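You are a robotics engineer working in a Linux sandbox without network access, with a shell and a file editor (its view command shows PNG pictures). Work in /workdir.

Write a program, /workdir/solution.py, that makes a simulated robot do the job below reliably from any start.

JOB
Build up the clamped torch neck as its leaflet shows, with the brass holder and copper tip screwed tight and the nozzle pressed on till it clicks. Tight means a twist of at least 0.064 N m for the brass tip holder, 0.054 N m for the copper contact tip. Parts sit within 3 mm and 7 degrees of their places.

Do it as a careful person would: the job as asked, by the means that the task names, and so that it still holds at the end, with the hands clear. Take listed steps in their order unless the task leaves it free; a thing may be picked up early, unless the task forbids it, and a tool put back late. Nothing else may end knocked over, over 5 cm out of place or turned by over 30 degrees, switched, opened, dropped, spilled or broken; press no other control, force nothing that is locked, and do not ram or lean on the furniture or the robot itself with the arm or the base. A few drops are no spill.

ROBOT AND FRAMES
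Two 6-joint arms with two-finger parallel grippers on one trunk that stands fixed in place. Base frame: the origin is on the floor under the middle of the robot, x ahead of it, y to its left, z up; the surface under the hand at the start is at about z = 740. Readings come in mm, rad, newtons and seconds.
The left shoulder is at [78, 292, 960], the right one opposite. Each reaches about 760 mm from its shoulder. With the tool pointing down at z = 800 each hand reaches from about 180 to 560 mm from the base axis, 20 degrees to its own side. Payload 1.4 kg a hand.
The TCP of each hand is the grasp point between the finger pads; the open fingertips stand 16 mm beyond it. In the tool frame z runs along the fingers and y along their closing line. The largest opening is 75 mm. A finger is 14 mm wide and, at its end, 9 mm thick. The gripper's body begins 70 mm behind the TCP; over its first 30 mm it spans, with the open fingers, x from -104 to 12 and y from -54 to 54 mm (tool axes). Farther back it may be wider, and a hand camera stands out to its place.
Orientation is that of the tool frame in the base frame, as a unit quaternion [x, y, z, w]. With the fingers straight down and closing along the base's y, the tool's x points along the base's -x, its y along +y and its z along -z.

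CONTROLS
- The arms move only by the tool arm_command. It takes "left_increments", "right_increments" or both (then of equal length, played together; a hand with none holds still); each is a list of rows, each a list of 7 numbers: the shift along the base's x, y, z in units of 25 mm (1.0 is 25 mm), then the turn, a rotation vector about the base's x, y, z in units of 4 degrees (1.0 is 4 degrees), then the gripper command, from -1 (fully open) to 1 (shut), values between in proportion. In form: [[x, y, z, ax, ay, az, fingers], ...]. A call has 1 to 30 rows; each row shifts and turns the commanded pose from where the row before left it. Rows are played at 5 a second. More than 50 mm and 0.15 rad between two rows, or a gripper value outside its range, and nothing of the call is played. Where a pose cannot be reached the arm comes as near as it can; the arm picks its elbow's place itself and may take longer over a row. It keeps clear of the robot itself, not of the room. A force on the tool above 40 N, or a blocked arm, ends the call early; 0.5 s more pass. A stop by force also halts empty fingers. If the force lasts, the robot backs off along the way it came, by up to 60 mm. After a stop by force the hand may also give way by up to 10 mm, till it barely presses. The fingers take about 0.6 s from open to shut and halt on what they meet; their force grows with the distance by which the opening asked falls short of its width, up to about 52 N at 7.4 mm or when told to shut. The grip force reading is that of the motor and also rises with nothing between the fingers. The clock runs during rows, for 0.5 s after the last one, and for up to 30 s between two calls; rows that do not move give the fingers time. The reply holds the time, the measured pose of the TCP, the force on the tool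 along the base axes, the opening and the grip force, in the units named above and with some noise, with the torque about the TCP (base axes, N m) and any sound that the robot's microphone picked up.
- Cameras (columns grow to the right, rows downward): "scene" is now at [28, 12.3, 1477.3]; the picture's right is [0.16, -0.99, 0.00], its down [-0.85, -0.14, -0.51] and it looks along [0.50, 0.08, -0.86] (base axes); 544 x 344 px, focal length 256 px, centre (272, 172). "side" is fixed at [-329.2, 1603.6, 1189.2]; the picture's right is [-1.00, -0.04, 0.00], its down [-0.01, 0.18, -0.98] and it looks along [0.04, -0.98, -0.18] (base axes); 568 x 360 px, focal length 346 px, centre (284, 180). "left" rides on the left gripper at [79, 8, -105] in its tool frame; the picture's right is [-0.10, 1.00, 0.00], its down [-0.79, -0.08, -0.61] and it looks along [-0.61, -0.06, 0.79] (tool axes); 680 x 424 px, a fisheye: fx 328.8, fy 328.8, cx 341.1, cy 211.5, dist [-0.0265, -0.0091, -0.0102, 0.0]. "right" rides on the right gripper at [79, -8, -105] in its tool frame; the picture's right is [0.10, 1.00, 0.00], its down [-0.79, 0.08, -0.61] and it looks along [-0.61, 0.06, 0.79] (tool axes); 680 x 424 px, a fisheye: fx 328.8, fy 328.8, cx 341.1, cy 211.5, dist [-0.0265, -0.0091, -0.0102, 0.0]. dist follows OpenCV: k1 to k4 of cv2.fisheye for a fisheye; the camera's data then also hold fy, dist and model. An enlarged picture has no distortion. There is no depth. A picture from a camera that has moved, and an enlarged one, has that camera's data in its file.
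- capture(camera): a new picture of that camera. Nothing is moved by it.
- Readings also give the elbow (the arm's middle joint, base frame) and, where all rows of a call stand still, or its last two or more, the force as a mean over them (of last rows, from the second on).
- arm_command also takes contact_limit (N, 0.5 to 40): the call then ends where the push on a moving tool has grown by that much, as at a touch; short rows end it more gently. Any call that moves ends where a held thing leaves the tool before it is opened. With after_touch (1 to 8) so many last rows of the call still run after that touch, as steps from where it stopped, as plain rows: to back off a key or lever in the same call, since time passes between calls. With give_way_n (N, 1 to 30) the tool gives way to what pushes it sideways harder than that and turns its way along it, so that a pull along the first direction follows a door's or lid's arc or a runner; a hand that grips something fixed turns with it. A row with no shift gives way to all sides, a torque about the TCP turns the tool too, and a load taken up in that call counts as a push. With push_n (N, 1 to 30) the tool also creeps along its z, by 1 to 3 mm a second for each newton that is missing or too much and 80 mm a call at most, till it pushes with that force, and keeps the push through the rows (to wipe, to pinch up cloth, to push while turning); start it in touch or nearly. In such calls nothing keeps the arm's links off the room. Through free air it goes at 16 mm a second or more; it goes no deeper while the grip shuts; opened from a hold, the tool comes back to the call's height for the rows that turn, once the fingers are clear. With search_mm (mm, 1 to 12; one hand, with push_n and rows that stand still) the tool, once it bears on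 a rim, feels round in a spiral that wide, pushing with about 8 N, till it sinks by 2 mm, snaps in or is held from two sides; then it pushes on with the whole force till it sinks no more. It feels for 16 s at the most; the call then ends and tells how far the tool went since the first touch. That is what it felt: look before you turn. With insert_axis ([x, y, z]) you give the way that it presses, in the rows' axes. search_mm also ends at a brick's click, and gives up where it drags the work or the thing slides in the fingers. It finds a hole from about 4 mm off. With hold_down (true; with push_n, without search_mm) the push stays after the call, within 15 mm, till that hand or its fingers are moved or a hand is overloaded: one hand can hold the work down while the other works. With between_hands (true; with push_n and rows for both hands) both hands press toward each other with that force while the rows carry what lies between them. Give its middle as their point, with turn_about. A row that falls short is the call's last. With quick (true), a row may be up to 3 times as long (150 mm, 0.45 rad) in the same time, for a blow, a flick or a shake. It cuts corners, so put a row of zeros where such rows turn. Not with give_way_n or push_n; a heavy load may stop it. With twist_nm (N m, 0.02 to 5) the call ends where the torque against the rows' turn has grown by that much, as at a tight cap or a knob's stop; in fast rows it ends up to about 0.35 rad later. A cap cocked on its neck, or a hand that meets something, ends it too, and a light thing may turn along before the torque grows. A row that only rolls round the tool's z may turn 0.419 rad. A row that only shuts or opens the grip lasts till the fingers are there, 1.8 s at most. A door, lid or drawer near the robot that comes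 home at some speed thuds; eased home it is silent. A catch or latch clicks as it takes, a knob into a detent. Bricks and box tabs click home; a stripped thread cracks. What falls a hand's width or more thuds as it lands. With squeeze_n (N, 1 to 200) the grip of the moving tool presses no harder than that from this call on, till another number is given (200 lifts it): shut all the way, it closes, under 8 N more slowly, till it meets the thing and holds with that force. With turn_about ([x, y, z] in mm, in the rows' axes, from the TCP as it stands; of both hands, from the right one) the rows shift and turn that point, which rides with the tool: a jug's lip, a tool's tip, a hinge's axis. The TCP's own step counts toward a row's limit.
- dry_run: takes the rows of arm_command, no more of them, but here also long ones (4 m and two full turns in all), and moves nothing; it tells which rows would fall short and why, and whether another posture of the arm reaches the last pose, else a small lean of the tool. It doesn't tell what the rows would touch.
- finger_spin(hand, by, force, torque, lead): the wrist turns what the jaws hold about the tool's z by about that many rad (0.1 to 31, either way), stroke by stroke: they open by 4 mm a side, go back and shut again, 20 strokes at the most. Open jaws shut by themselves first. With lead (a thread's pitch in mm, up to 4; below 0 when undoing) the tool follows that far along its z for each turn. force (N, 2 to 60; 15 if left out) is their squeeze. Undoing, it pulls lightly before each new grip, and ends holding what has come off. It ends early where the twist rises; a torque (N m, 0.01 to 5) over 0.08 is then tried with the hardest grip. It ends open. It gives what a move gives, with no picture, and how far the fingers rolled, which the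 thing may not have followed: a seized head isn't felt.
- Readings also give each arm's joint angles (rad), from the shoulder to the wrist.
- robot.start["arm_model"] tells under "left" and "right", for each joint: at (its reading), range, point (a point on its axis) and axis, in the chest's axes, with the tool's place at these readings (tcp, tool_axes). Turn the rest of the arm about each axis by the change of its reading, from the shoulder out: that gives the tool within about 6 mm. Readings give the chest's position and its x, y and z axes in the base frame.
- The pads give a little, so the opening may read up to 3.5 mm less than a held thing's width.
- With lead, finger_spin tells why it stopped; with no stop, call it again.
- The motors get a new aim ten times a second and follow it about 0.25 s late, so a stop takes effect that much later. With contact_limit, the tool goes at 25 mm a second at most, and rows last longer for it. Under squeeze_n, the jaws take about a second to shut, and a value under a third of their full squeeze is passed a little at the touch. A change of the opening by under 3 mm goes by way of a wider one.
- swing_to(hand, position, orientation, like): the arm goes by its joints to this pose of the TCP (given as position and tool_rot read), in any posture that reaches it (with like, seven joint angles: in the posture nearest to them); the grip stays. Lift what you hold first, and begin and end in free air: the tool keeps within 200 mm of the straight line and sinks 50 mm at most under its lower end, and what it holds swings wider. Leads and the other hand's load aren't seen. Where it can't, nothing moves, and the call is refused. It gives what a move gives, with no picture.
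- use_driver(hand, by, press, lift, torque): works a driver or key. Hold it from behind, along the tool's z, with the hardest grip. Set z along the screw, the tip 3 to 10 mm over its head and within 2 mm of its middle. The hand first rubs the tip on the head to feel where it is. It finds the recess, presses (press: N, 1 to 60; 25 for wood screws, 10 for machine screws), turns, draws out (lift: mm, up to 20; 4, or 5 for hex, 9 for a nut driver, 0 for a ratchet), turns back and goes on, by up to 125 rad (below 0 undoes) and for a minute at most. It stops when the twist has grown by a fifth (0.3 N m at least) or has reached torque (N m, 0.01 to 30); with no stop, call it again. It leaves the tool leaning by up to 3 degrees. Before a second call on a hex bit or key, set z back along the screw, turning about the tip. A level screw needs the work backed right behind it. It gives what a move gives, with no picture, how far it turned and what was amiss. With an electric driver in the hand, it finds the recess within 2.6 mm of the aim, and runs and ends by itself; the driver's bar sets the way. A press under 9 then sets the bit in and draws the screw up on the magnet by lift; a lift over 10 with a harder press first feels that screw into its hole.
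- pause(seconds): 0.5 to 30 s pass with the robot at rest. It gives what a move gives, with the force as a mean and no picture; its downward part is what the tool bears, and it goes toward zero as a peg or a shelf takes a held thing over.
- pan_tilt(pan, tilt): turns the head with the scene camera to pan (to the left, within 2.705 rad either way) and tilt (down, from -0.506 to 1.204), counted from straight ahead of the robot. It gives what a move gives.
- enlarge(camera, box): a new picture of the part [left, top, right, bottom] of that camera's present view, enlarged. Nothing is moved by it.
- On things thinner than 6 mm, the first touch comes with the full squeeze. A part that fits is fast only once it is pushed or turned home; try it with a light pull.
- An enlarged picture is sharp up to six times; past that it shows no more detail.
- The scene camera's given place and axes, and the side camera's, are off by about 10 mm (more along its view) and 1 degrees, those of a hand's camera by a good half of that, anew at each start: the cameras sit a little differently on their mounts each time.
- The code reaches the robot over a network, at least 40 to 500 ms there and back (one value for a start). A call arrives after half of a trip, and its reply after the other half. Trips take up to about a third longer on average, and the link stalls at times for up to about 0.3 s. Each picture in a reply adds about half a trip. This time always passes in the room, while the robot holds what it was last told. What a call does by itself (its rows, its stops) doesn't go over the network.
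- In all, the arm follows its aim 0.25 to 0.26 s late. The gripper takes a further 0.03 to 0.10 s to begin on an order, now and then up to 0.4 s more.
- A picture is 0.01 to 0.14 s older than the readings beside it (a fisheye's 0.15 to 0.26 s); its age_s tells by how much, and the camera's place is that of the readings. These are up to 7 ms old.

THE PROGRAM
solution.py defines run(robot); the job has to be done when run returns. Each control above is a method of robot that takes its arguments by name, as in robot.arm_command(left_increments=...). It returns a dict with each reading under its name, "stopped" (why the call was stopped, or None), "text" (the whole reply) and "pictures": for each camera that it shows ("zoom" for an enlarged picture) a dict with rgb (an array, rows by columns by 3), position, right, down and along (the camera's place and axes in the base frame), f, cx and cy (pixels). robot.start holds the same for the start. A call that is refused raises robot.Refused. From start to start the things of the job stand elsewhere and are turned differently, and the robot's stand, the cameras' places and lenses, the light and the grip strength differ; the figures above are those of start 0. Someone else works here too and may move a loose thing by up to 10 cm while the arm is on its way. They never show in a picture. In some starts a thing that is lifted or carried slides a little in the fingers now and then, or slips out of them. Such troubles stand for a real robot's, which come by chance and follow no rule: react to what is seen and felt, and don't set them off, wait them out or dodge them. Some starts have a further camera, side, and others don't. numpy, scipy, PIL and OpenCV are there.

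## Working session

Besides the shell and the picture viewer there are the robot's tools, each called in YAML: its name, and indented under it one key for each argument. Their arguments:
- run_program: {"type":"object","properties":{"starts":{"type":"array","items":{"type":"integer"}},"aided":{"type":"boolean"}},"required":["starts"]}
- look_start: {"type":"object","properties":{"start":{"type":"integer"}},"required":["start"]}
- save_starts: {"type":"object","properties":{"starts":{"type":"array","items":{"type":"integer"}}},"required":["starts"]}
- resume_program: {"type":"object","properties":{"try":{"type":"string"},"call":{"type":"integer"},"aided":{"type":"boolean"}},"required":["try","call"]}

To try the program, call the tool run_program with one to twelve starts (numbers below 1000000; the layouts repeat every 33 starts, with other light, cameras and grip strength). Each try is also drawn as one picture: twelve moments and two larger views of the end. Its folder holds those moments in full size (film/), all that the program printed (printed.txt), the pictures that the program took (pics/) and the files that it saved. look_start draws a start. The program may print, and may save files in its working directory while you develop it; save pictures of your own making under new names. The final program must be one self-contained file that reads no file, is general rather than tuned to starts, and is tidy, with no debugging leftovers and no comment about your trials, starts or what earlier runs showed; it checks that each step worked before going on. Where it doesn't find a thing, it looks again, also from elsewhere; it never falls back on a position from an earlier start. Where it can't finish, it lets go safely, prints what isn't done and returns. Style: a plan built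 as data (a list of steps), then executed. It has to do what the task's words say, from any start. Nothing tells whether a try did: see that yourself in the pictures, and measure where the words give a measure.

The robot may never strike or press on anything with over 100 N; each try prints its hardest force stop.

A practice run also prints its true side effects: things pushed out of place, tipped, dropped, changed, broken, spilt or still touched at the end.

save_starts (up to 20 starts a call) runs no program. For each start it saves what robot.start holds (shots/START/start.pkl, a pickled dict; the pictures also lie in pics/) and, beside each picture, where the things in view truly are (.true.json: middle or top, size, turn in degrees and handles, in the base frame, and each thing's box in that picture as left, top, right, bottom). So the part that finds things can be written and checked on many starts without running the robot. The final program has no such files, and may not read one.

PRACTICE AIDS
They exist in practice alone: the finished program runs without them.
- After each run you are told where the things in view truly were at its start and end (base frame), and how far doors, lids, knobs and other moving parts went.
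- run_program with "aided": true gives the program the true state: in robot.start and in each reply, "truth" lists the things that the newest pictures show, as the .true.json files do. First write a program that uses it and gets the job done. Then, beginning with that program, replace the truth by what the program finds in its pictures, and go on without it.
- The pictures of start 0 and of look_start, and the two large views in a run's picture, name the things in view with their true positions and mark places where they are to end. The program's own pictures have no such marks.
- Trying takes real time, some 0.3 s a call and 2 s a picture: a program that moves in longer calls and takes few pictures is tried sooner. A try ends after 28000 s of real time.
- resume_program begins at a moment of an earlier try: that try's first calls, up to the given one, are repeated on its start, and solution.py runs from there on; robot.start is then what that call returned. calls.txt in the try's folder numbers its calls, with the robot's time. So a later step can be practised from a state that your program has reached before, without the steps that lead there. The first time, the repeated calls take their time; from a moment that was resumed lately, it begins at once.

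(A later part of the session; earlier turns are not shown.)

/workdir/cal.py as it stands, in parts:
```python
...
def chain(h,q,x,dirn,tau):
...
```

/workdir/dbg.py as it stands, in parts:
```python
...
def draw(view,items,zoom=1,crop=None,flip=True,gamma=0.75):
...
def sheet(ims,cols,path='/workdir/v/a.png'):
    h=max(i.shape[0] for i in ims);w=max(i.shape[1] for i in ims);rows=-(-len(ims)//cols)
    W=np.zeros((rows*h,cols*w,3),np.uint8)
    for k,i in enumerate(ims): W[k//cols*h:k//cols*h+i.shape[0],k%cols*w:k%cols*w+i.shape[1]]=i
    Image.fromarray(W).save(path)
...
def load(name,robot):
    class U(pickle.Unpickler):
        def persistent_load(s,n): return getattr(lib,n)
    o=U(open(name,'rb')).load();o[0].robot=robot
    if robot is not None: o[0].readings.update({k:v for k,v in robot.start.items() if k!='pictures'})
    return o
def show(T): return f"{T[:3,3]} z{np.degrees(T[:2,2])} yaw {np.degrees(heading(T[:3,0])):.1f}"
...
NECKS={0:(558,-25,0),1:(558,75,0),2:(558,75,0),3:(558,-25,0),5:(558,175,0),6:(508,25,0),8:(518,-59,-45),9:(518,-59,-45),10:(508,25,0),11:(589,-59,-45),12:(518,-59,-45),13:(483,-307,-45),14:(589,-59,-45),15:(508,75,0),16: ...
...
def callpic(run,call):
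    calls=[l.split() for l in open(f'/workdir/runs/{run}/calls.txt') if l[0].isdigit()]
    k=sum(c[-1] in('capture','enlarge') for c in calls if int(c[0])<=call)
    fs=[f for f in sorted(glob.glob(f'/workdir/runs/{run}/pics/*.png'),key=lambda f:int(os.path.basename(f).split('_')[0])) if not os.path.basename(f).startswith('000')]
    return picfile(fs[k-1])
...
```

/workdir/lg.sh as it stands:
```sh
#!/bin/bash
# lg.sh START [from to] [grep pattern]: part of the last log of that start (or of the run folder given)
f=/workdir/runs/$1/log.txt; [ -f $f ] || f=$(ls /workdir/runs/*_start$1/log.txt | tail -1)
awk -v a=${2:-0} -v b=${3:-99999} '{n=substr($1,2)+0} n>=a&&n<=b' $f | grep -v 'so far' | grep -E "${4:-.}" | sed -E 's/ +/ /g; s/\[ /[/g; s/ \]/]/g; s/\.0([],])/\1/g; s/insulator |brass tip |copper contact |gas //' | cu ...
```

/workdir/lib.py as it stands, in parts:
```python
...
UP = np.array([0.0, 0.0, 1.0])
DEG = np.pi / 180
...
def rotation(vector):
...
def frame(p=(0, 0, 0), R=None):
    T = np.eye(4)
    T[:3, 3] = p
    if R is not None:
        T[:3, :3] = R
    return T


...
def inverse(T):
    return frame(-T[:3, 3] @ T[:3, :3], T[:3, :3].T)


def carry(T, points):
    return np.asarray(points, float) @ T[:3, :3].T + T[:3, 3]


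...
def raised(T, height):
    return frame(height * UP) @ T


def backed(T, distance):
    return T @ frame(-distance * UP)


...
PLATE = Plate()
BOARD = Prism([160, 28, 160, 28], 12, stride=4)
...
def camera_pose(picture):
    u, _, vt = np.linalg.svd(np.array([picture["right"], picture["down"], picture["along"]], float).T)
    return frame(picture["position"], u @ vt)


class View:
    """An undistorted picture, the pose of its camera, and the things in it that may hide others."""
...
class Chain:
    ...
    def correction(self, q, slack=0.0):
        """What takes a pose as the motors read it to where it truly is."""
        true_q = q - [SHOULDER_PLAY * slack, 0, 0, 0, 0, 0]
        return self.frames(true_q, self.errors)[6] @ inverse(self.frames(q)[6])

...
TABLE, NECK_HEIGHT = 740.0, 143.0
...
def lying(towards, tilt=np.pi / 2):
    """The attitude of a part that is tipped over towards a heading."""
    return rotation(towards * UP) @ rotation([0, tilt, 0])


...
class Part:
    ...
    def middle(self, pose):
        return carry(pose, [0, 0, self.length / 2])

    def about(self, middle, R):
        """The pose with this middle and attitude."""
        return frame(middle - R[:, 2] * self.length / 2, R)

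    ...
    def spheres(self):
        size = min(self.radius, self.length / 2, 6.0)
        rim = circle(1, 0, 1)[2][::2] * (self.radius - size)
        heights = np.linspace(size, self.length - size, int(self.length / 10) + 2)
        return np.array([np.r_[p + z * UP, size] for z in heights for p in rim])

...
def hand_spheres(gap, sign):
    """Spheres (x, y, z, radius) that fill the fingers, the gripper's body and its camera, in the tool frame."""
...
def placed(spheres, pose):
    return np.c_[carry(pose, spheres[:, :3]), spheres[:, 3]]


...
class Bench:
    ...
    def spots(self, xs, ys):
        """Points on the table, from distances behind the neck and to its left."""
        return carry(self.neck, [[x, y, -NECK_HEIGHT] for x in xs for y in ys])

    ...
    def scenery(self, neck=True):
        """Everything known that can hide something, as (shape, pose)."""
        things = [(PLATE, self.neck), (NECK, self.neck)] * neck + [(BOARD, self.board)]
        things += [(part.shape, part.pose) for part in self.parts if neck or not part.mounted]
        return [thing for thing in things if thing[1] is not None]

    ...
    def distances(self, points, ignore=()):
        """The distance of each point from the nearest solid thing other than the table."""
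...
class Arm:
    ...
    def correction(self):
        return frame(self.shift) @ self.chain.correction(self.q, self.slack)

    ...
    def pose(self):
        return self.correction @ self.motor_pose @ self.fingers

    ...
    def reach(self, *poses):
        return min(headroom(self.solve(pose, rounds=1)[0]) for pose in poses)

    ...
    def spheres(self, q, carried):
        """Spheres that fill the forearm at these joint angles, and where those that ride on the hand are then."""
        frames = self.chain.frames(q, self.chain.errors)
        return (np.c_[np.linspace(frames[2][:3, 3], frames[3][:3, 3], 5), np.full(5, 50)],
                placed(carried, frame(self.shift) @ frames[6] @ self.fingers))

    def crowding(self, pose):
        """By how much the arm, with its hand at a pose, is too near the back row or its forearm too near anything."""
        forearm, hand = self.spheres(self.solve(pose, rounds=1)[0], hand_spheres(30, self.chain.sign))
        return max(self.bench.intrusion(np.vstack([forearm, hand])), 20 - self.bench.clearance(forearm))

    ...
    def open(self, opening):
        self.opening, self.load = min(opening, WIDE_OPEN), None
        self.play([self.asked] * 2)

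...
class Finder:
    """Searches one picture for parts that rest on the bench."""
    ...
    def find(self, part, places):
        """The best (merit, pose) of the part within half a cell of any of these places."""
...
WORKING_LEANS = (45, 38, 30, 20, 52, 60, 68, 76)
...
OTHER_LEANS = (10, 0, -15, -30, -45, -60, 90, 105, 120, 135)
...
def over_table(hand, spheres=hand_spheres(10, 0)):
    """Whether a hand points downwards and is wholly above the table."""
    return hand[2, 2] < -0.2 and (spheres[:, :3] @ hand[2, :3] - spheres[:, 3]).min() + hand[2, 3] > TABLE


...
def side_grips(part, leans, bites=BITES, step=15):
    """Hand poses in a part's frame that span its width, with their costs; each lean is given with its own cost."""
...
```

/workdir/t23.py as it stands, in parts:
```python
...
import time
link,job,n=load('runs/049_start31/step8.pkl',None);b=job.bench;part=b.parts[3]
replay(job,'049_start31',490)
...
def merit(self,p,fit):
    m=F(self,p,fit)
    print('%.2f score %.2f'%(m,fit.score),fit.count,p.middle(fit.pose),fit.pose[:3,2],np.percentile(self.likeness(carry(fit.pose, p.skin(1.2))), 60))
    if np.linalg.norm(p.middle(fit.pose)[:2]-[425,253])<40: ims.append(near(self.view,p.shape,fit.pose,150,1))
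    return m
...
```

```bash
cd /workdir && cat > t24.py <<'E'
from dbg import *
import time
link,job,n=load('runs/049_start31/step99.pkl',None);b=job.bench;part=b.parts[3];arm=job.arms[0]
print(part.letdowns,[carry(inverse(b.board),p) for p in part.letdowns],show(b.board),show(b.neck))
F=lib.Finder.merit;ims=[]
def merit(self,p,fit):
    m=F(self,p,fit)
    print('%.2f score %.2f'%(m,fit.score),fit.count,carry(inverse(b.board),p.middle(fit.pose)),fit.pose[:3,2],b.distances(placed(p.spheres(),fit.pose)[:,:3],[p.shape]).min())
    return m
lib.Finder.merit=merit
for call,q in ((536,[0.39,0.51,1.53,1.29,1.61,0.04]),(592,[0.38,0.5,1.53,1.3,1.61,0.03])):
    p=callpic('049_start31',call);cam=arm.chain.correction(np.array(q))@camera_pose(p)
    v=View(p,cam,b.scenery());ims.append(draw(v,[(BOARD,b.board),(PLATE,b.neck)]))
    spot=b.spots([-180],[-40])[0];places = spot + list(product(range(-100, 101, 40), range(-100, 101, 40), (0,)))
    part.letdowns=[]
    print(Finder(v,b,40,5.0).find(part,places)[0])
sheet(ims,2)
E
python t24.py
```

```text
[array([436.86, 248.13, 753.5 ])] [array([43.59, 43.99, 13.44])] [374.94 247.35 740.04] z[-0.02 -0.01] yaw -44.5 [468.39 335.14 883.  ] z[0. 0.] yaw 44.3
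0.38 score 0.38 603 [137.58 -17.52  45.38] [0.01 0.01 1.  ] 0.49870285696620154
0.33 score 0.33 653 [129.84 -21.23  49.4 ] [-0.    0.01  1.  ] 4.552589887865293
0.38 score 0.38 601 [140.32 -16.3   46.17] [0.01 0.01 1.  ] 1.2346934921089996
0.20 score 0.20 644 [ 40.08 -20.36  49.76] [0.01 0.   1.  ] 4.888735239163862
0.26 score 0.26 625 [ -2.78 -17.97  48.93] [-0.01 -0.    1.  ] 1.1103630204597728
0.13 score 0.13 648 [-0.93 -2.21 50.52] [ 0.   -0.01  1.  ] -0.3386157491302584
0.96 score 0.96 652 [43.7  44.21 14.09] [-0.78  0.63  0.  ] 5.198539150640782
0.18 score 0.31 524 [178.32  -4.87  15.59] [ 0.89 -0.45  0.  ] -4.822161687694165
0.28 score 0.28 653 [145.64 -13.76  29.82] [-0.88  0.48  0.  ] 9.499711181779343
0.18 score 0.32 507 [184.66   3.91  13.14] [ 0.94 -0.33  0.  ] -5.0529595473896505
0.56 score 0.56 652 [43.31 42.47 15.23] [-0.73  0.68 -0.01] 5.950019724806428
0.43 score 0.43 548 [33.82 43.81 12.92] [ 0.76 -0.65  0.  ] 5.347859345043623
0.9286760314883287
0.29 score 0.29 652 [ 125.54 -118.82   35.58] [-0.02 -0.01  1.  ] 81.72886269006956
0.26 score 0.26 655 [ 40.24 -21.41  50.72] [-0.   -0.01  1.  ] 5.834595717405432
0.24 score 0.24 605 [ -2.92 -16.89  50.04] [-0.  0.  1.] 0.530389735302772
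0.21 score 0.21 578 [-2.45  2.16 48.83] [-0.01  0.    1.  ] -1.9929959079193396
0.23 score 0.23 654 [ 29.34 -17.3   51.96] [ 0. -0.  1.] 7.137027526032807
0.12 score 0.12 604 [150.19  42.79  37.07] [ 0. -0.  1.] 6.514567223200584
0.23 score 0.23 651 [119.69  -0.68  24.78] [0.04 1.   0.  ] 0.7647998991063134
0.31 score 0.31 652 [112.11 -18.59  25.91] [-0.72  0.7  -0.  ] 5.46422142860713
0.29 score 0.29 574 [ 143.1  -123.83   11.22] [ 0.47 -0.88 -0.01] 78.23348173291204
0.23 score 0.23 651 [119.46  -0.73  25.07] [0.04 1.   0.  ] 1.0581654529446891
0.26 score 0.26 574 [24.78 73.21 14.19] [ 0.88 -0.48  0.01] 5.354105233307632
0.25 score 0.25 575 [49.31 66.44 11.68] [ 0.77 -0.63  0.01] 15.355800491223242
0.20 score 0.36 613 [19.    3.77 33.45] [-0.71  0.14  0.69] -6.792365911866841
0.53 score 0.53 649 [24.68 38.69 22.76] [-0.05 -0.44  0.9 ] 5.721810978181532
0.31 score 0.31 605 [29.65 37.45 36.34] [ 0.16 -0.38  0.91] 5.600100926502989
0.17 score 0.17 678 [ 137.68 -123.15   35.64] [-0.33  0.61  0.72] 90.24716313567853
0.37 score 0.37 650 [58.83 58.71 31.27] [-0.72  0.19  0.67] 14.731179086303628
0.17 score 0.30 606 [ -3.33 -13.92  40.31] [-0.32 -0.26  0.91] -4.7067585023549325
0.4373744673566797
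```

View /workdir/v/a.png

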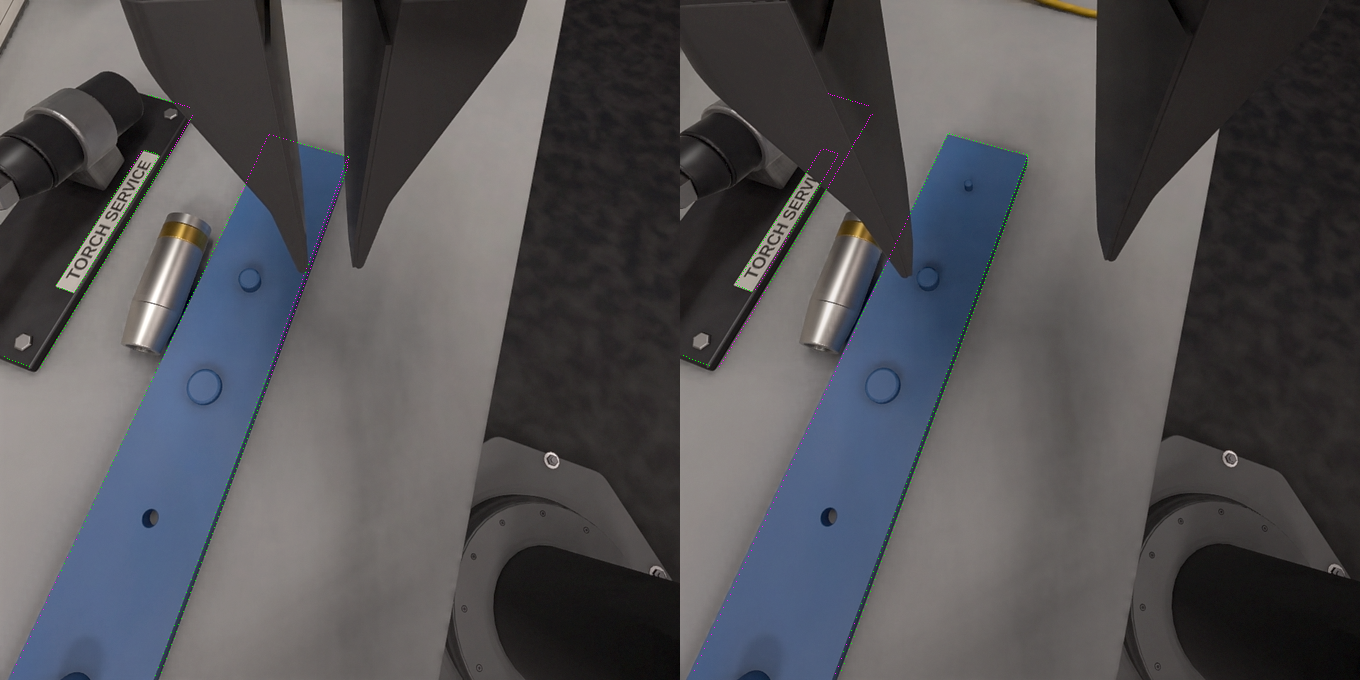

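```bash
cd /workdir && cat t21.py; cat > t25.py <<'E'
from dbg import *
import time,collections
link,job,n=load('runs/049_start31/step99.pkl',None);b=job.bench;part=b.parts[3];arm=job.arms[0]
part.letdowns=[];part.tried=[];arm.shift=np.zeros(3)
part.pose=part.about(np.array([436.86,248.13,753.5]),lying(np.arctan2(.63,-.78)))
print(carry(inverse(b.neck),part.middle(part.pose)))
def room(gap,poses,ignore=()):
    spheres = hand_spheres(gap, arm.chain.sign)
    spheres[:, 3] += 0.05 * np.maximum(np.hypot(spheres[:, 0], spheres[:, 2] - 14) - 5, 0)
    S=np.vstack([placed(spheres, pose) for pose in poses]);d=np.minimum(b.distances(S[:, :3], ignore), S[:, 2] - TABLE) - S[:, 3]
    return d.min(),d.argmin()%len(spheres)
R=[]
for lean in WORKING_LEANS+OTHER_LEANS:
  for bite in (12,8,5.5,4.2,3,2):
    for c,h in side_grips(part,{lean:0},[bite],5):
        hand=part.pose@h
        if not over_table(hand): continue
        re=arm.reach(hand)
        if re<.06: continue
        r1=room(27,[raised(hand,l) for l in (0,15,35)],[part.shape]);r2=room(34,[hand,backed(hand,10),backed(hand,20)])
        R.append((min(r1[0],r2[0]),lean,bite,np.round(c,1),r1,r2,re,np.degrees(np.arcsin(hand[2,1])),arm.crowding(hand)))
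R.sort(key=lambda r:-r[0])
for r in R[:25]: print(np.round(r[0],1),r[1:4],np.round(r[4]+r[5]+r[6:],1))
E
python t25.py
```

```text
"""Planner on parts that have come to rest against things."""
from dbg import *
import time,sys,collections
class L: pass
B=load('benches.pkl',None)[1]
class R: start=pickle.load(open('shots/0/start.pkl','rb'))
rng=np.random.default_rng(int(sys.argv[1]));N=int(sys.argv[2]);kinds=sys.argv[3].split(',')
order=(0,2,4,1,3);stat=collections.defaultdict(list)
def case(b,p,kind):
    r=p.width/2
    if kind=='board':
        side=rng.choice([-1,1]);m=carry(b.board,[rng.uniform(-140,140),side*(28+r+.1),0]);Rr=lying(heading(b.board[:3,0])+rng.choice([0,np.pi]))
    if kind=='plate':
        m=carry(b.neck,[-34.55-(r if r<7.4 else np.sqrt(r*r-(r-7.4)**2))-.1,rng.uniform(-150,15),0]);Rr=lying(heading(b.neck[:3,1])+rng.choice([0,np.pi]))
    if kind=='end':
        m=carry(b.neck,[rng.uniform(-30,20),24.6+r+.1,0]);Rr=lying(heading(b.neck[:3,0])+rng.choice([0,np.pi]))
    if kind=='on':
        m=carry(b.neck,[rng.uniform(-28,10),rng.uniform(-60,15),0]);Rr=lying(rng.uniform(0,7)) if rng.random()<.7 else np.eye(3)
    if kind=='any':
        m=carry(b.neck,[rng.uniform(-230,20),rng.uniform(-230,200),0]);Rr=lying(rng.uniform(0,7)) if rng.random()<.7 else np.eye(3)
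    m[2]=b.floor(m,Rr)+p.depth(Rr);return p.about(m,Rr)
for it in range(N):
    n=rng.choice(list(B));b=copy.copy(B[n]);b.parts=[copy.copy(p) for p in b.parts];k=order[it%5];kind=kinds[it//5%len(kinds)]
    link=Link(R);arms=[Arm(link,s,b) for s in('left','right')];arms.sort(key=lambda a:np.linalg.norm(b.top-a.chain.shoulder));arms[0].calibrated=True
    for j in order[:order.index(k)]: b.parts[j].pose=raised(b.neck,b.parts[j].seat);b.parts[j].mounted=True
    p=b.parts[k];p.letdowns=[]
    while True:
        pose=case(b,p,kind);sp=placed(p.spheres(),pose)
        if (b.distances(carry(pose,p.skin(.5)+[0,0,0]),[p.shape])).min()>-3.5 and (b.distances(sp[:,:3],[p.shape])-sp[:,3]).min()>-3.6: break
    p.pose=pose;t=time.time();loc=carry(inverse(b.neck),p.middle(pose))[:2].round()
    try:
        arm,g,place=plan_fetch(arms,p,arms);h=inverse(g.hand)@g.foot
        res='direct' if place is None else 'ends' if abs(h[1,2])>.7 else 'relay'
    except Trouble as e:
        res='NONE';save('/tmp/none_%s_%d.pkl'%(sys.argv[1],it),link,b,arms,k,pose)
    stat[kind,p.name[-6:]].append(res)
    if res=='NONE' or time.time()-t>25: print(it,'L%d'%n,kind,p.name[-6:],loc,'tilt %.0f'%(tilt_of(pose)/DEG),res,'%.0fs'%(time.time()-t),flush=True)
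for k in stat: print(k,dict(collections.Counter(stat[k])))
[ -83.36  -40.21 -129.5 ]
-0.4 (-60, 3, np.float64(11.9)) [-0.4  1.  -0.2  1.   0.9 -5.   0. ]
-0.4 (-60, 3, np.float64(7.2)) [ -0.4 111.   -0.4 111.    0.9  -5.    0. ]
-0.6 (-60, 3, np.float64(7.6)) [ -0.6 111.   -0.6 111.    0.9  -5.    0. ]
-0.7 (-60, 3, np.float64(8.2)) [ -0.7 111.   -0.7 111.    0.9  -5.    0. ]
-0.8 (-60, 3, np.float64(9.6)) [ -0.8 111.   -0.8 111.    0.9  -5.    0. ]
-1.2 (-60, 2, np.float64(7.5)) [ -0.9 111.   -1.2   1.    0.9  -5.    0. ]
-1.2 (-60, 2, np.float64(6.2)) [ -0.9 111.   -1.2   1.    0.9  -5.    0. ]
-1.2 (-60, 2, np.float64(5.6)) [ -0.7 111.   -1.2   1.    0.9  -5.    0. ]
-1.2 (-60, 2, np.float64(5.2)) [ -0.6 111.   -1.2   1.    0.9  -5.    0. ]
-1.3 (-60, 2, np.float64(9.9)) [-1.3  1.  -1.2  1.   0.9 -5.   0. ]
-1.4 (-45, 4.2, np.float64(9.6)) [-1.4  1.  -1.4  1.   0.6 -5.   0. ]
-1.4 (-45, 4.2, np.float64(7.3)) [-0.8  1.  -1.4  1.   0.7 -5.   0. ]
-1.4 (-45, 4.2, np.float64(5.9)) [-0.4  1.  -1.4  1.   0.7 -5.   0. ]
-1.4 (-45, 4.2, np.float64(5.3)) [-0.3  1.  -1.4  1.   0.7 -5.   0. ]
-1.4 (-45, 4.2, np.float64(4.9)) [-0.2  1.  -1.4  1.   0.7 -5.   0. ]
-1.5 (-60, 2, np.float64(16.3)) [-1.5  1.  -1.2  1.   0.8 -5.   0. ]
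-1.7 (-45, 4.2, np.float64(15.8)) [-1.7  1.  -1.4  1.   0.6 -5.   0. ]
-1.9 (-60, 3, np.float64(11.9)) [-1.5  1.  -1.9  1.   0.8  0.   0. ]
-1.9 (-60, 3, np.float64(9.6)) [-0.9  1.  -1.9  1.   0.8  0.   0. ]
-1.9 (-60, 3, np.float64(8.2)) [-0.5  1.  -1.9  1.   0.8  0.   0. ]
-1.9 (-60, 3, np.float64(7.6)) [-0.3  1.  -1.9  1.   0.8  0.   0. ]
-1.9 (-60, 3, np.float64(7.2)) [-0.2  1.  -1.9  1.   0.9  0.   0. ]
-2.6 (-45, 3, np.float64(7.5)) [-1.7  1.  -2.6  1.   0.6 -5.   0. ]
-2.6 (-45, 3, np.float64(5.2)) [-1.   1.  -2.6  1.   0.7 -5.   0. ]
-2.6 (-45, 3, np.float64(3.9)) [-0.7  1.  -2.6  1.   0.7 -5.   0. ]
```

```bash
cd /workdir && ./lg.sh 6 0 175 'plan|see|Trouble|found|!!|shut|STEP|settled|touched' | head -50; echo; ./lg.sh 41 280 400 'plan|see|Trouble|found|!!|shut|STEP|settled|touched' | head -40
```

```text
[0 0s] STEP 0 real 0
[2 8s] STEP 1 real 3
[14 10s] found ring (array([375.86, -161.82, 753.98]), 44) ([357, -151, 754], -169, 44, [737, 771])
[14 10s] found tip (array([358.58, -265.96, 756.99]), 0) ([339, -254, 757], 88, 0, [740, 774])
[14 10s] found holder (array([443.62, 50.19, 753.04]), 0) ([424, 60, 753], -175, 0, [740, 766])
[14 10s] found nozzle (array([302.82, 143.19, 778.06]), 1) ([284, 152, 778], -40, 0, [740, 816])
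[14 10s] found diffuser (array([328.05, 59.4 , 751.98]), 1) ([309, 69, 752], -8, 0, [740, 764])
[14 10s] STEP 2 real 27
[14 10s] plan ring r c1 l45 lo1 o14 p8 [372.56 -165.26 766.46] z[18.73 1.43] yaw 106.7 None
[60 97s] see ring loose [0.87 1.54 0.17 0.28 0.01 0.08] 0.83 372 | rel [-150.19 -171.38 -133.17] gap 43.0 ([357, -151, 754], -169, 44, [737, 771])
[60 97s] plan ring r c1 l45 lo1 o14 p8 [372.56 -165.32 766.86] z[18.72 1.71] yaw 106.7 None
[64 102s] see ring loose [-0.71 0.53 0.03 -0.11 0.04 0.15] 0.81 370 | rel [-151.78 -172.37 -132.88] gap 43.0 ([357, -151, 754], -169, 44, [737, 771])
[67 107s] settled [-0.54 0.02 0.42] F [-3.5 -2.4 9.4]
[68 109s] shut gap 27.1 58.5 miss [0.71 0.21 -0.68] F [-0.3 -0.2 0.9]
[71 112s] see ring held [0.39 -0.75 2.64 -3.54 0.13 -2.49] 0.52 291 | rel [-149.69 -172.24 -96.57] gap 27.1 ([358, -152, 789], -171, 38, [773, 805])
[72 112s] see ring held [-3.41 3.98 9.25 -0.56 -0.23 -0.39] 0.54 321 | rel [-153.38 -167.5 -89.87] gap 27.1 ([358, -152, 789], -171, 38, [773, 806])
[72 112s] Trouble: the ring cannot be made out between the fingers.
[79 128s] see ring held [-0.69 0.39 1.52 -3.21 -0.18 0.] 0.41 308 | rel [-60. 89.43 -105.98] gap 27.1 ([449, 113, 784], -27, 7, [776, 792])
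[80 128s] see ring held [-0.08 -0.4 3. 6.71 -2.55 -0.02] 0.93 290 | rel [-58.19 88.7 -103.63] gap 27.1 ([449, 113, 784], -27, 7, [776, 792])
[84 136s] settled [0.82 0.12 0.16] F [0.8 -1. 1.6]
[93 147s] touched [0.28 -0.2 4.34] F [-1.8 -1.5 3.6]
[96 151s] plan ring r c3 l38 lo1 o14 p8 [463.06 101.21 758.12] z[24.94 24.94] yaw -135.0 None
[100 156s] see ring loose [3.79 -1.2 1.42 -0.03 -0.16 0.] 0.84 374 | rel [-56.15 88.84 -141.58] gap 43.2 ([451, 113, 746], -27, 0, [740, 752])
[100 156s] plan ring r c3 l38 lo1 o14 p8 [463.06 101.21 758.12] z[24.94 24.94] yaw -135.0 None
[104 162s] see ring loose [-1.18 0.24 -0.53 0.14 -0.17 0.] 0.82 374 | rel [-61.12 90.28 -143.53] gap 43.2 ([451, 113, 746], -27, 0, [740, 752])
[106 166s] settled [0.44 0.39 0.28] F [-2. -3.1 0.7]
[107 167s] shut gap 26.9 59.2 miss [0.48 0.65 0.51] F [0.7 1.7 1.8]
[110 171s] see ring held [-1.08 -0.99 -0.49 -0.23 -0.09 0.] 0.94 298 | rel [-61.54 88.31 -111.43] gap 26.9 ([449, 111, 777], -28, 0, [770, 783])
[115 177s] see ring held [-0.15 -0.09 0.06 0. 0.05 -0.] 0.89 298 | rel [0.13 0.74 29.03] gap 26.9 ([506, 26, 918], -38, 0, [912, 924])
[119 181s] see ring held [-0.02 -0.02 0.01 -0.02 -0.01 0.] 0.91 298 | rel [-0.73 0.09 17.84] gap 26.9 ([505, 25, 907], -38, 0, [900, 913])
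[124 187s] see ring held [0.02 0.01 -0.01 -0.03 0.02 -0.04] 0.95 299 | rel [-3.91 -2.26 5.78] gap 26.9 ([501, 22, 894], -39, 15, [884, 905])
[129 199s] see ring held [-0.14 -0.06 0.02 -0.02 0.06 0.] 0.84 214 | rel [-0.87 0.05 -27.45] gap 26.9 ([506, 25, 861], -39, 0, [855, 868])
[135 205s] see ring on [1.22 0.95 -0.3 -0.13 0.12 0.] 0.93 281 | rel [1.22 0.95 -28.3] gap 43.1 ([506, 25, 861], -39, 0, [855, 867])
[135 205s] STEP 3 real 199
[135 205s] plan holder r c0 l45 lo9 o14 p11 [441.4 48.44 765.31] z[31.62 25.19] yaw -141.2 None
[139 214s] see holder loose [-0.96 0.05 1.05 0.29 -0.18 -3.64] 0.91 306 | rel [-84.43 34.94 -141.9] gap 28.0 ([424, 60, 753], -175, 0, [740, 766])
[139 214s] plan holder r c0 l45 lo9 o14 p11 [441.29 48.56 765.26] z[33.19 23.24] yaw -145.0 None
[143 219s] see holder loose [-0.62 -0.22 -0.07 0.05 -0.18 1.21] 0.72 271 | rel [-84.09 34.71 -143.07] gap 28.0 ([424, 60, 753], -175, 0, [740, 766])
[145 225s] settled [0.29 0.62 0.26] F [-0.3 -2. 1.3]
[146 227s] shut gap 11.1 58.6 miss [0.01 0.41 -0.34] F [-0.1 -2.1 0.5]
[149 230s] see holder held [-0.04 0.07 1.29 0.08 -0.1 -1.16] 0.90 213 | rel [-83.9 34.61 -110.18] gap 11.1 ([423, 59, 785], -175, 0, [772, 798])
[154 237s] see holder held [0.09 0.06 -0.07 -0.1 -0.04 0.4] 0.81 213 | rel [-1.51 1.15 29.1] gap 11.1 ([505, 27, 925], -176, 0, [912, 938])
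[158 242s] see holder held [0.15 0.13 -0.15 -0.59 0.99 -0.34] 0.78 211 | rel [-0.36 -0.55 15.85] gap 11.1 ([506, 25, 912], -176, 0, [899, 925])
[163 247s] see holder held [0.01 0.03 -0.01 -0.05 0.09 0.09] 0.82 211 | rel [-2.35 -2.07 12.98] gap 11.1 ([504, 23, 909], -176, 1, [896, 922])
[168 256s] see holder held [-0.31 -0.3 -0.09 -0.29 0.6 -0.63] 0.90 210 | rel [-0.36 -0.96 2.61] gap 11.1 ([506, 25, 899], -176, 0, [886, 912])
[174 262s] see holder on [-0.86 -0.65 0.63 0.09 0. 0.77] 0.84 306 | rel [-0.86 -0.65 3.63] gap 27.9 ([506, 25, 899], -176, 0, [886, 912])
[174 262s] STEP 4 real 256

[283 495s] see diffuser loose [-3.06 2.25 4.2 0.04 0.9 -2.81] 0.89 265 | rel [-297.78 -40.96 -128.8] gap 34.1 ([233, -96, 749], -93, 90, [736, 763])
[283 495s] plan diffuser r c9 l76 lo4 o14 p14 [241.37 -94.91 762.53] z[-13.84 0.68] yaw 177.2 None
[287 501s] see diffuser loose [-1.4 -0.27 -1.04 0.03 0.66 0.21] 0.88 309 | rel [-296.11 -42.89 -134.04] gap 34.1 ([233, -96, 749], -93, 90, [736, 763])
[290 506s] settled [-0.89 -0.02 -0.09] F [-0.1 -0.8 0.]
[291 508s] shut gap 17.9 52.8 miss [-0.12 -0.12 -0.24] F [1.6 0.8 -0.9]
[294 511s] see diffuser held [1.22 -0.02 0.34 0.04 0.82 -0.04] 0.92 229 | rel [-292.67 -42.39 -99.02] gap 17.9 ([234, -96, 784], -93, 90, [770, 798])
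[299 521s] see diffuser held [-0.35 0.05 -0.13 0.16 -0.14 0.] 0.96 229 | rel [0.19 -1.83 51.51] gap 17.9 ([517, -59, 946], -152, 0, [934, 959])
[303 526s] see diffuser held [-0.01 0.01 -0. 0.05 -0.02 -0.] 0.95 229 | rel [0.8 -0.64 37.32] gap 17.9 ([518, -58, 932], -152, 0, [920, 944])
[308 532s] see diffuser held [0.02 0. 0. 0.01 0.01 0.05] 0.97 229 | rel [-1.87 2.46 33.75] gap 17.9 ([511, -54, 928], -151, 15, [913, 943])
[313 544s] see diffuser held [0.27 -0.05 0.13 0.09 -0.25 0.] 0.92 139 | rel [0.07 -0.81 0.59] gap 17.9 ([517, -57, 895], -152, 0, [883, 908])
[319 550s] see diffuser on [-2.48 0.15 -0.19 -0.02 -0.3 0.] 0.77 225 | rel [-2.48 0.15 -0.19] gap 33.9 ([517, -58, 895], -152, 0, [883, 907])
[319 550s] STEP 6 real 462
[319 550s] plan tip r c0 l45 lo11 o14 p10 [295.73 -97.18 767.22] z[-0.19 40.51] yaw -90.3 None
[324 565s] see tip loose [-5.44 -6.17 -10.73 -0.05 -0.03 0.] 0.20 150 | rel [-231.28 -48.93 -153.77] gap 23.9 ([287, -111, 745], 162, 90, [739, 751])
[325 565s] plan tip r c10 l-162 lo17 o38 p19 [294.35 -93.9 756.76] z[-14.11 4.55] yaw 162.1 RELAY [278.16 -52.2 745.] z[57.3 0.] yaw 0.0
[329 589s] see tip loose [-1.3 2.29 1.79 -0.39 0.13 -0.55] 0.90 153 | rel [-221.84 -24.29 -136.21] gap 47.8 ([287, -111, 745], 162, 90, [739, 751])
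[329 589s] plan tip r c2 l-172 lo17 o38 p19 [294.35 -93.89 756.76] z[-14.07 4.69] yaw 161.6 RELAY [278.16 -52.2 745.] z[57.3 0.] yaw 0.0
[333 595s] see tip loose [-0.44 -0.14 0.42 -0.48 0.16 0.03] 0.83 149 | rel [-220.82 -26.77 -137.58] gap 47.8 ([287, -111, 745], 162, 90, [739, 751])
[336 600s] settled [0.21 0.23 -0.02] F [-0.5 -0.6 1.6]
[340 605s] touched [-0.49 0.92 -0.35] F [3.6 0.7 4.6]
[341 606s] shut gap 32.9 53.1 miss [-2.04 -0.83 0.57] F [-0.8 -1.1 1.1]
[344 610s] see tip held [1.08 -0.06 -0.88 -0.93 0.28 1.96] 0.85 128 | rel [-219.68 -26.32 -105.76] gap 32.9 ([288, -111, 779], 159, 88, [772, 786])
[348 617s] see tip held [-0.14 -0.2 -0.7 0.03 -1.06 -0.2] 0.86 129 | rel [-243.79 0.6 -105.42] gap 32.9 ([293, -51, 775], -94, 88, [768, 782])
[352 622s] settled [-1.04 -0.89 -0.15] F [-1.6 -2.1 -0.1]
[361 633s] touched [-0.07 0.36 3.62] F [-0.3 -2. 1.2]
[364 637s] plan tip r c10 l68 lo11 o14 p11 [301.65 -52.2 757.51] z[-21.46 0.] yaw 180.0 None
[368 643s] see tip loose [1.03 2.16 3.61 0. 0.05 -0.16] 0.87 142 | rel [-242.24 1.54 -134.39] gap 23.6 ([294, -53, 745], -90, 90, [738, 752])
[368 643s] plan tip r c10 l68 lo11 o14 p11 [301.65 -52.22 757.51] z[-21.46 0.06] yaw 179.8 None
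[372 649s] see tip loose [-0.24 -0.14 0.52 0. 0.08 0.] 0.82 142 | rel [-243.52 -0.72 -137.48] gap 23.6 ([294, -53, 745], -90, 90, [738, 752])
[374 653s] settled [-0.12 0.08 0.72] F [1.2 0. 1.4]
[378 658s] touched [-0.93 0.06 -0.57] F [5.3 1.4 3.7]
[379 659s] shut gap 8.4 53.4 miss [-1.42 0.34 0.49] F [-0.8 -1.1 1.7]
[382 663s] see tip held [1.47 0.2 0.26 0. -0.02 -0.52] 0.56 67 | rel [-241.12 0.44 -105.22] gap 8.4 ([296, -52, 778], -90, 90, [771, 784])
[383 663s] see tip held [1.52 -0.21 0.52 0. 1.19 0.29] 0.65 68 | rel [-241.08 0.03 -104.96] gap 8.4 ([296, -52, 778], -90, 90, [771, 784])
[384 663s] see tip held [6.23 0.97 5.03 -0.02 -3.11 0.09] 0.66 57 | rel [-236.36 1.21 -120.45] gap 8.4 ([296, -52, 778], -90, 90, [771, 784])
[390 678s] see tip held [0.34 0.43 0.1 -0.3 0.66 0.] 0.83 65 | rel [-0.69 -0.57 46.45] gap 8.4 ([515, -59, 946], -126, 1, [929, 963])
[394 682s] see tip held [0.11 0.05 0.02 -0.03 -0.03 0.] 0.82 64 | rel [-1.11 0.59 36.42] gap 8.4 ([515, -57, 936], -126, 1, [919, 953])
[399 688s] see tip held [0.07 0.06 0.02 0.06 -0.04 -0.] 0.80 64 | rel [-2.99 -1.92 31.] gap 8.4 ([513, -60, 931], -126, 1, [914, 948])
```

```bash
cd /workdir && ./lg.sh 41 0 283 'found|plan|Trouble|!!|STEP' | head -30;  ./lg.sh 41 240 283 | grep -v stroke | head -50; grep -l . runs/049_start41/pics/*.true.json 2>/dev/null | head -2
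```

```text
[0 0s] STEP 0 real 0
[2 12s] STEP 1 real 6
[14 14s] found ring (array([406.07, 69.57, 750.2]), 37) ([401, 63, 753], 15, 37, [736, 770])
[14 14s] found tip (array([295.68, -94.33, 756.96]), 0) ([291, -100, 757], 93, 0, [740, 774])
[14 14s] found holder (array([566.44, 76.7 , 753.04]), 0) ([563, 71, 753], -97, 0, [740, 766])
[14 14s] found nozzle (array([377.51, 118.89, 778.]), 0) ([373, 113, 778], 114, 0, [740, 816])
[14 14s] found diffuser (array([375.58, 49.92, 749.97]), 90) ([371, 44, 750], -130, 90, [736, 764])
[14 14s] STEP 2 real 65
[14 14s] plan ring r c17 l60 lo4 o7 p5 [403.32 67.9 764.68] z[-4.05 26.63] yaw -50.8 None
[55 108s] plan ring r c11 l60 lo1 o7 p8 [404.6 66.77 765.63] z[-3.87 26.43] yaw -49.6 None
[93 164s] STEP 3 real 192
[93 164s] plan holder r c3 l45 lo9 o14 p11 [563.86 75.54 765.31] z[36.8 16.81] yaw -155.2 None
[98 178s] plan holder r c4 l45 lo12 o14 p8 [563.82 75.59 768.26] z[37.35 15.7] yaw -157.2 None
[133 227s] STEP 4 real 250
[248 437s] STEP 5 real 366
[248 437s] plan diffuser r c5 l60 lo4 o14 p13 [369.03 51.93 761.7] z[29.56 -10.95] yaw -52.9 None
[253 450s] plan diffuser r c5 l60 lo4 o14 p13 [369.05 51.9 761.74] z[29.47 -10.83] yaw -52.8 None
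[265 466s] Trouble: the diffuser lies badly in the fingers.
[279 491s] plan diffuser r c4 l60 lo4 o14 p17 [244.78 -94.78 758.36] z[-28.65 0.] yaw 180.0 None
[283 495s] plan diffuser r c9 l76 lo4 o14 p14 [241.37 -94.91 762.53] z[-13.84 0.68] yaw 177.2 None
[244 431s] neck r [-0.74 1.29 0.47 -0.02 0.01 -0.1] 0.92 272
[245 431s] see holder on [-0.54 -0.71 0.08 -0.26 0.16 0.15] 0.96 306 | rel [-0.54 -0.71 0.39] gap 26.2 ([517, -57, 896], -92, 0, [883, 909])
[248 437s] STEP 5 real 366
[248 437s] plan diffuser r c5 l60 lo4 o14 p13 [369.03 51.93 761.7] z[29.56 -10.95] yaw -52.9 None
[251 449s] travel r [1.16 0.96 1.37 0.78 2.14 -1.13] shift [0. 0. 0.]
[253 450s] see diffuser loose [-6.17 -10.68 1.69 0.14 0.15 0.03] 0.94 265 | rel [-143.45 82.42 -131.3] gap 33.8 ([367, 41, 749], -134, 90, [737, 761])
[253 450s] plan diffuser r c5 l60 lo4 o14 p13 [369.05 51.9 761.74] z[29.47 -10.83] yaw -52.8 None
[257 456s] see diffuser loose [-1.09 1.42 -0.08 -0.19 -0.2 0.12] 0.93 170 | rel [-138.36 94.53 -133.08] gap 33.8 ([367, 41, 749], -134, 90, [737, 761])
[261 461s] settled [-0.15 -0.11 2.91] F [-4.6 -1.7 5.6]
[262 463s] shut gap 17.9 53.3 miss [0.85 0.2 -0.39] F [-1.6 0. 4.3]
[265 466s] see diffuser held [0.94 -0.49 -2.78 -0.49 -0.47 -1.86] 0.89 190 | rel [-134.32 91.51 -104.55] gap 17.9 ([370, 39, 777], -135, 90, [765, 789])
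[265 466s] Trouble: the diffuser lies badly in the fingers.
[269 477s] travel r [0.59 0.75 1.76 1.07 1.29 0.52] shift [0. 0. 0.]
[271 478s] see diffuser held [-1.35 -2.13 -2.47 -0.17 1.78 5.45] 0.92 207 | rel [-297.67 -45.51 -100.27] gap 16.8 ([233, -98, 778], 93, 91, [766, 790])
[272 482s] settled [-0.64 0.19 -0.56] F [3.7 1.7 -2.4]
[276 487s] touched [-0.7 0.42 11.36] F [3.4 1.6 1.1]
[279 491s] plan diffuser r c4 l60 lo4 o14 p17 [244.78 -94.78 758.36] z[-28.65 0.] yaw 180.0 None
[281 494s] travel r [0.55 0.84 1.62 1.14 1.29 0.51] shift [0. 0. 0.]
[283 495s] see diffuser loose [-3.06 2.25 4.2 0.04 0.9 -2.81] 0.89 265 | rel [-297.78 -40.96 -128.8] gap 34.1 ([233, -96, 749], -93, 90, [736, 763])
[283 495s] plan diffuser r c9 l76 lo4 o14 p14 [241.37 -94.91 762.53] z[-13.84 0.68] yaw 177.2 None
```

View /workdir/runs/049_start41/film.png

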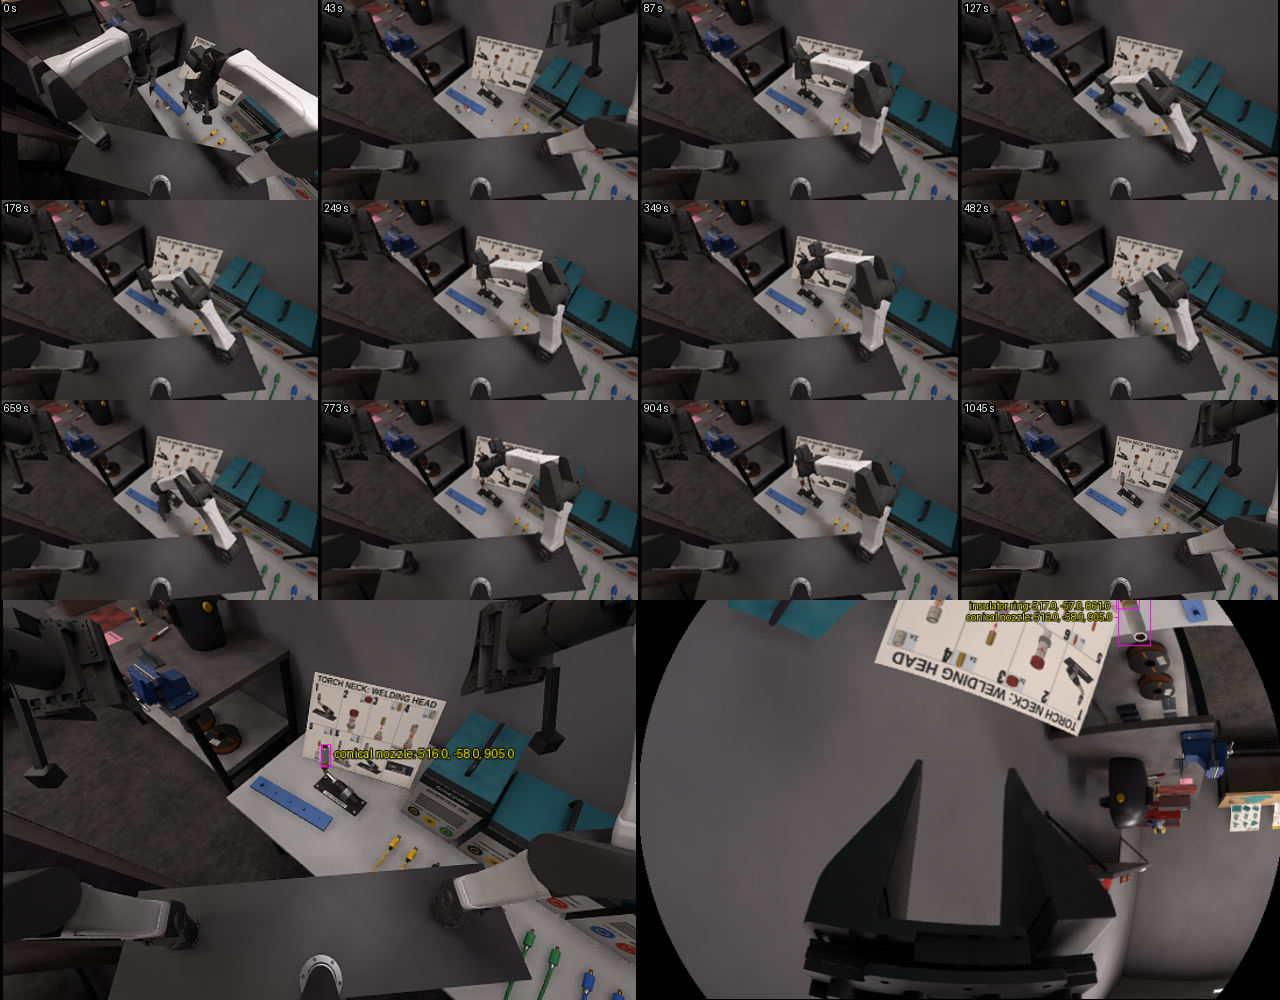

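```bash
cd /workdir && cat ed.py t8.py
```

```text
def sub(path, old, new, count=1):
    s=open(path).read()
    assert s.count(old)>=1, (path, old)
    open(path,'w').write(s.replace(old,new,count))
from dbg import *
import time,sys
H=pickle.load(open('heads.pkl','rb'));ims=[];out={}
for n,V,T in surveys([int(a) for a in sys.argv[1:]]):
    v=V[2];v.pose,neck,B=H[n];N=frame([*NECKS[n][:2],883],rotation(NECKS[n][2]*DEG*UP));M=N@inverse(neck)
    b=Bench(mkparts());b.neck,b.board=neck,B;F=Finder(v,b,80,.7);t=time.time()
    places=carry(neck,[[x,y,-143] for x in np.arange(-260,30,80) for y in np.arange(-300,230,80)]);print(n,end=' ')
    for k in range(5):
        p=b.parts[k];m,p.pose=F.find(p,places);tr=T.get(p.name) or T.get('conical '+p.name)
        if p.pose is None: print('NONE',end=' ');continue
        e=carry(M,p.middle(p.pose))-tr['centre'] if tr else np.zeros(3)
        print('| %.2f %3.0f %3.0f %3.0f t%2.0f/%2.0f'%(m,*e,tilt_of(p.pose)/DEG,tr['tilt'] if tr else -1),end=' ')
        ims.append(draw(v,[(p.shape,p.pose)],1,(100,100),False))
    print('%.1fs'%(time.time()-t));out[n]=b
sheet(ims,15)
class L: robot=None;readings={'time':0}
if len(sys.argv)==1: save('benches.pkl',L(),out)
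```

```bash
cd /workdir && cat > t26.py <<'E'
from dbg import *
for n,(x,y,a) in NECKS.items():
    N=frame([x,y,740],rotation(a*DEG*UP))
    for f in glob.glob(f'shots/{n}/pics/*.true.json'):
        d=json.load(open(f));d=d if isinstance(d,list) else d.get('things',d)
        t=[t for t in d if t['name']=='leaflet']
        if t:
            t=t[0];print(n,carry(inverse(N),t['centre']),t['yaw']-a+90,t.get('size'),t.get('tilt'));break
print(t)
E
python t26.py
```

```text
8 [199.4  -16.97 133.  ] 19.0 [420.0, 193.0, 265.0] 0
9 [224.86  -1.41 133.  ] -4.0 [420.0, 193.0, 265.0] 0
12 [169.   -28.99 133.  ] -5.0 [420.0, 193.0, 265.0] 0
13 [225.57 -33.23 133.  ] -1.0 [420.0, 193.0, 265.0] 0
14 [202.94 -34.65 133.  ] 10.0 [420.0, 193.0, 265.0] 0
15 [167. -13. 133.] 7.0 [420.0, 193.0, 265.0] 0
[]
```

```bash
cd /workdir && python - <<'E'
from dbg import *
# leaflet middles reported by earlier runs (x, y, yaw) against the neck
for n,(x,y,a),(nx,ny,na) in ((31,(605,452,-29),(446,340,45)),(25,(785,-66,-95),(556,-25,0))):
    print(n,carry(inverse(frame([nx,ny,0],rotation(na*DEG*UP))),[x,y,0]),a-na+90)
E
```

```text
31 [191.63 -33.23   0.  ] 16
25 [229. -41.   0.] -5
```

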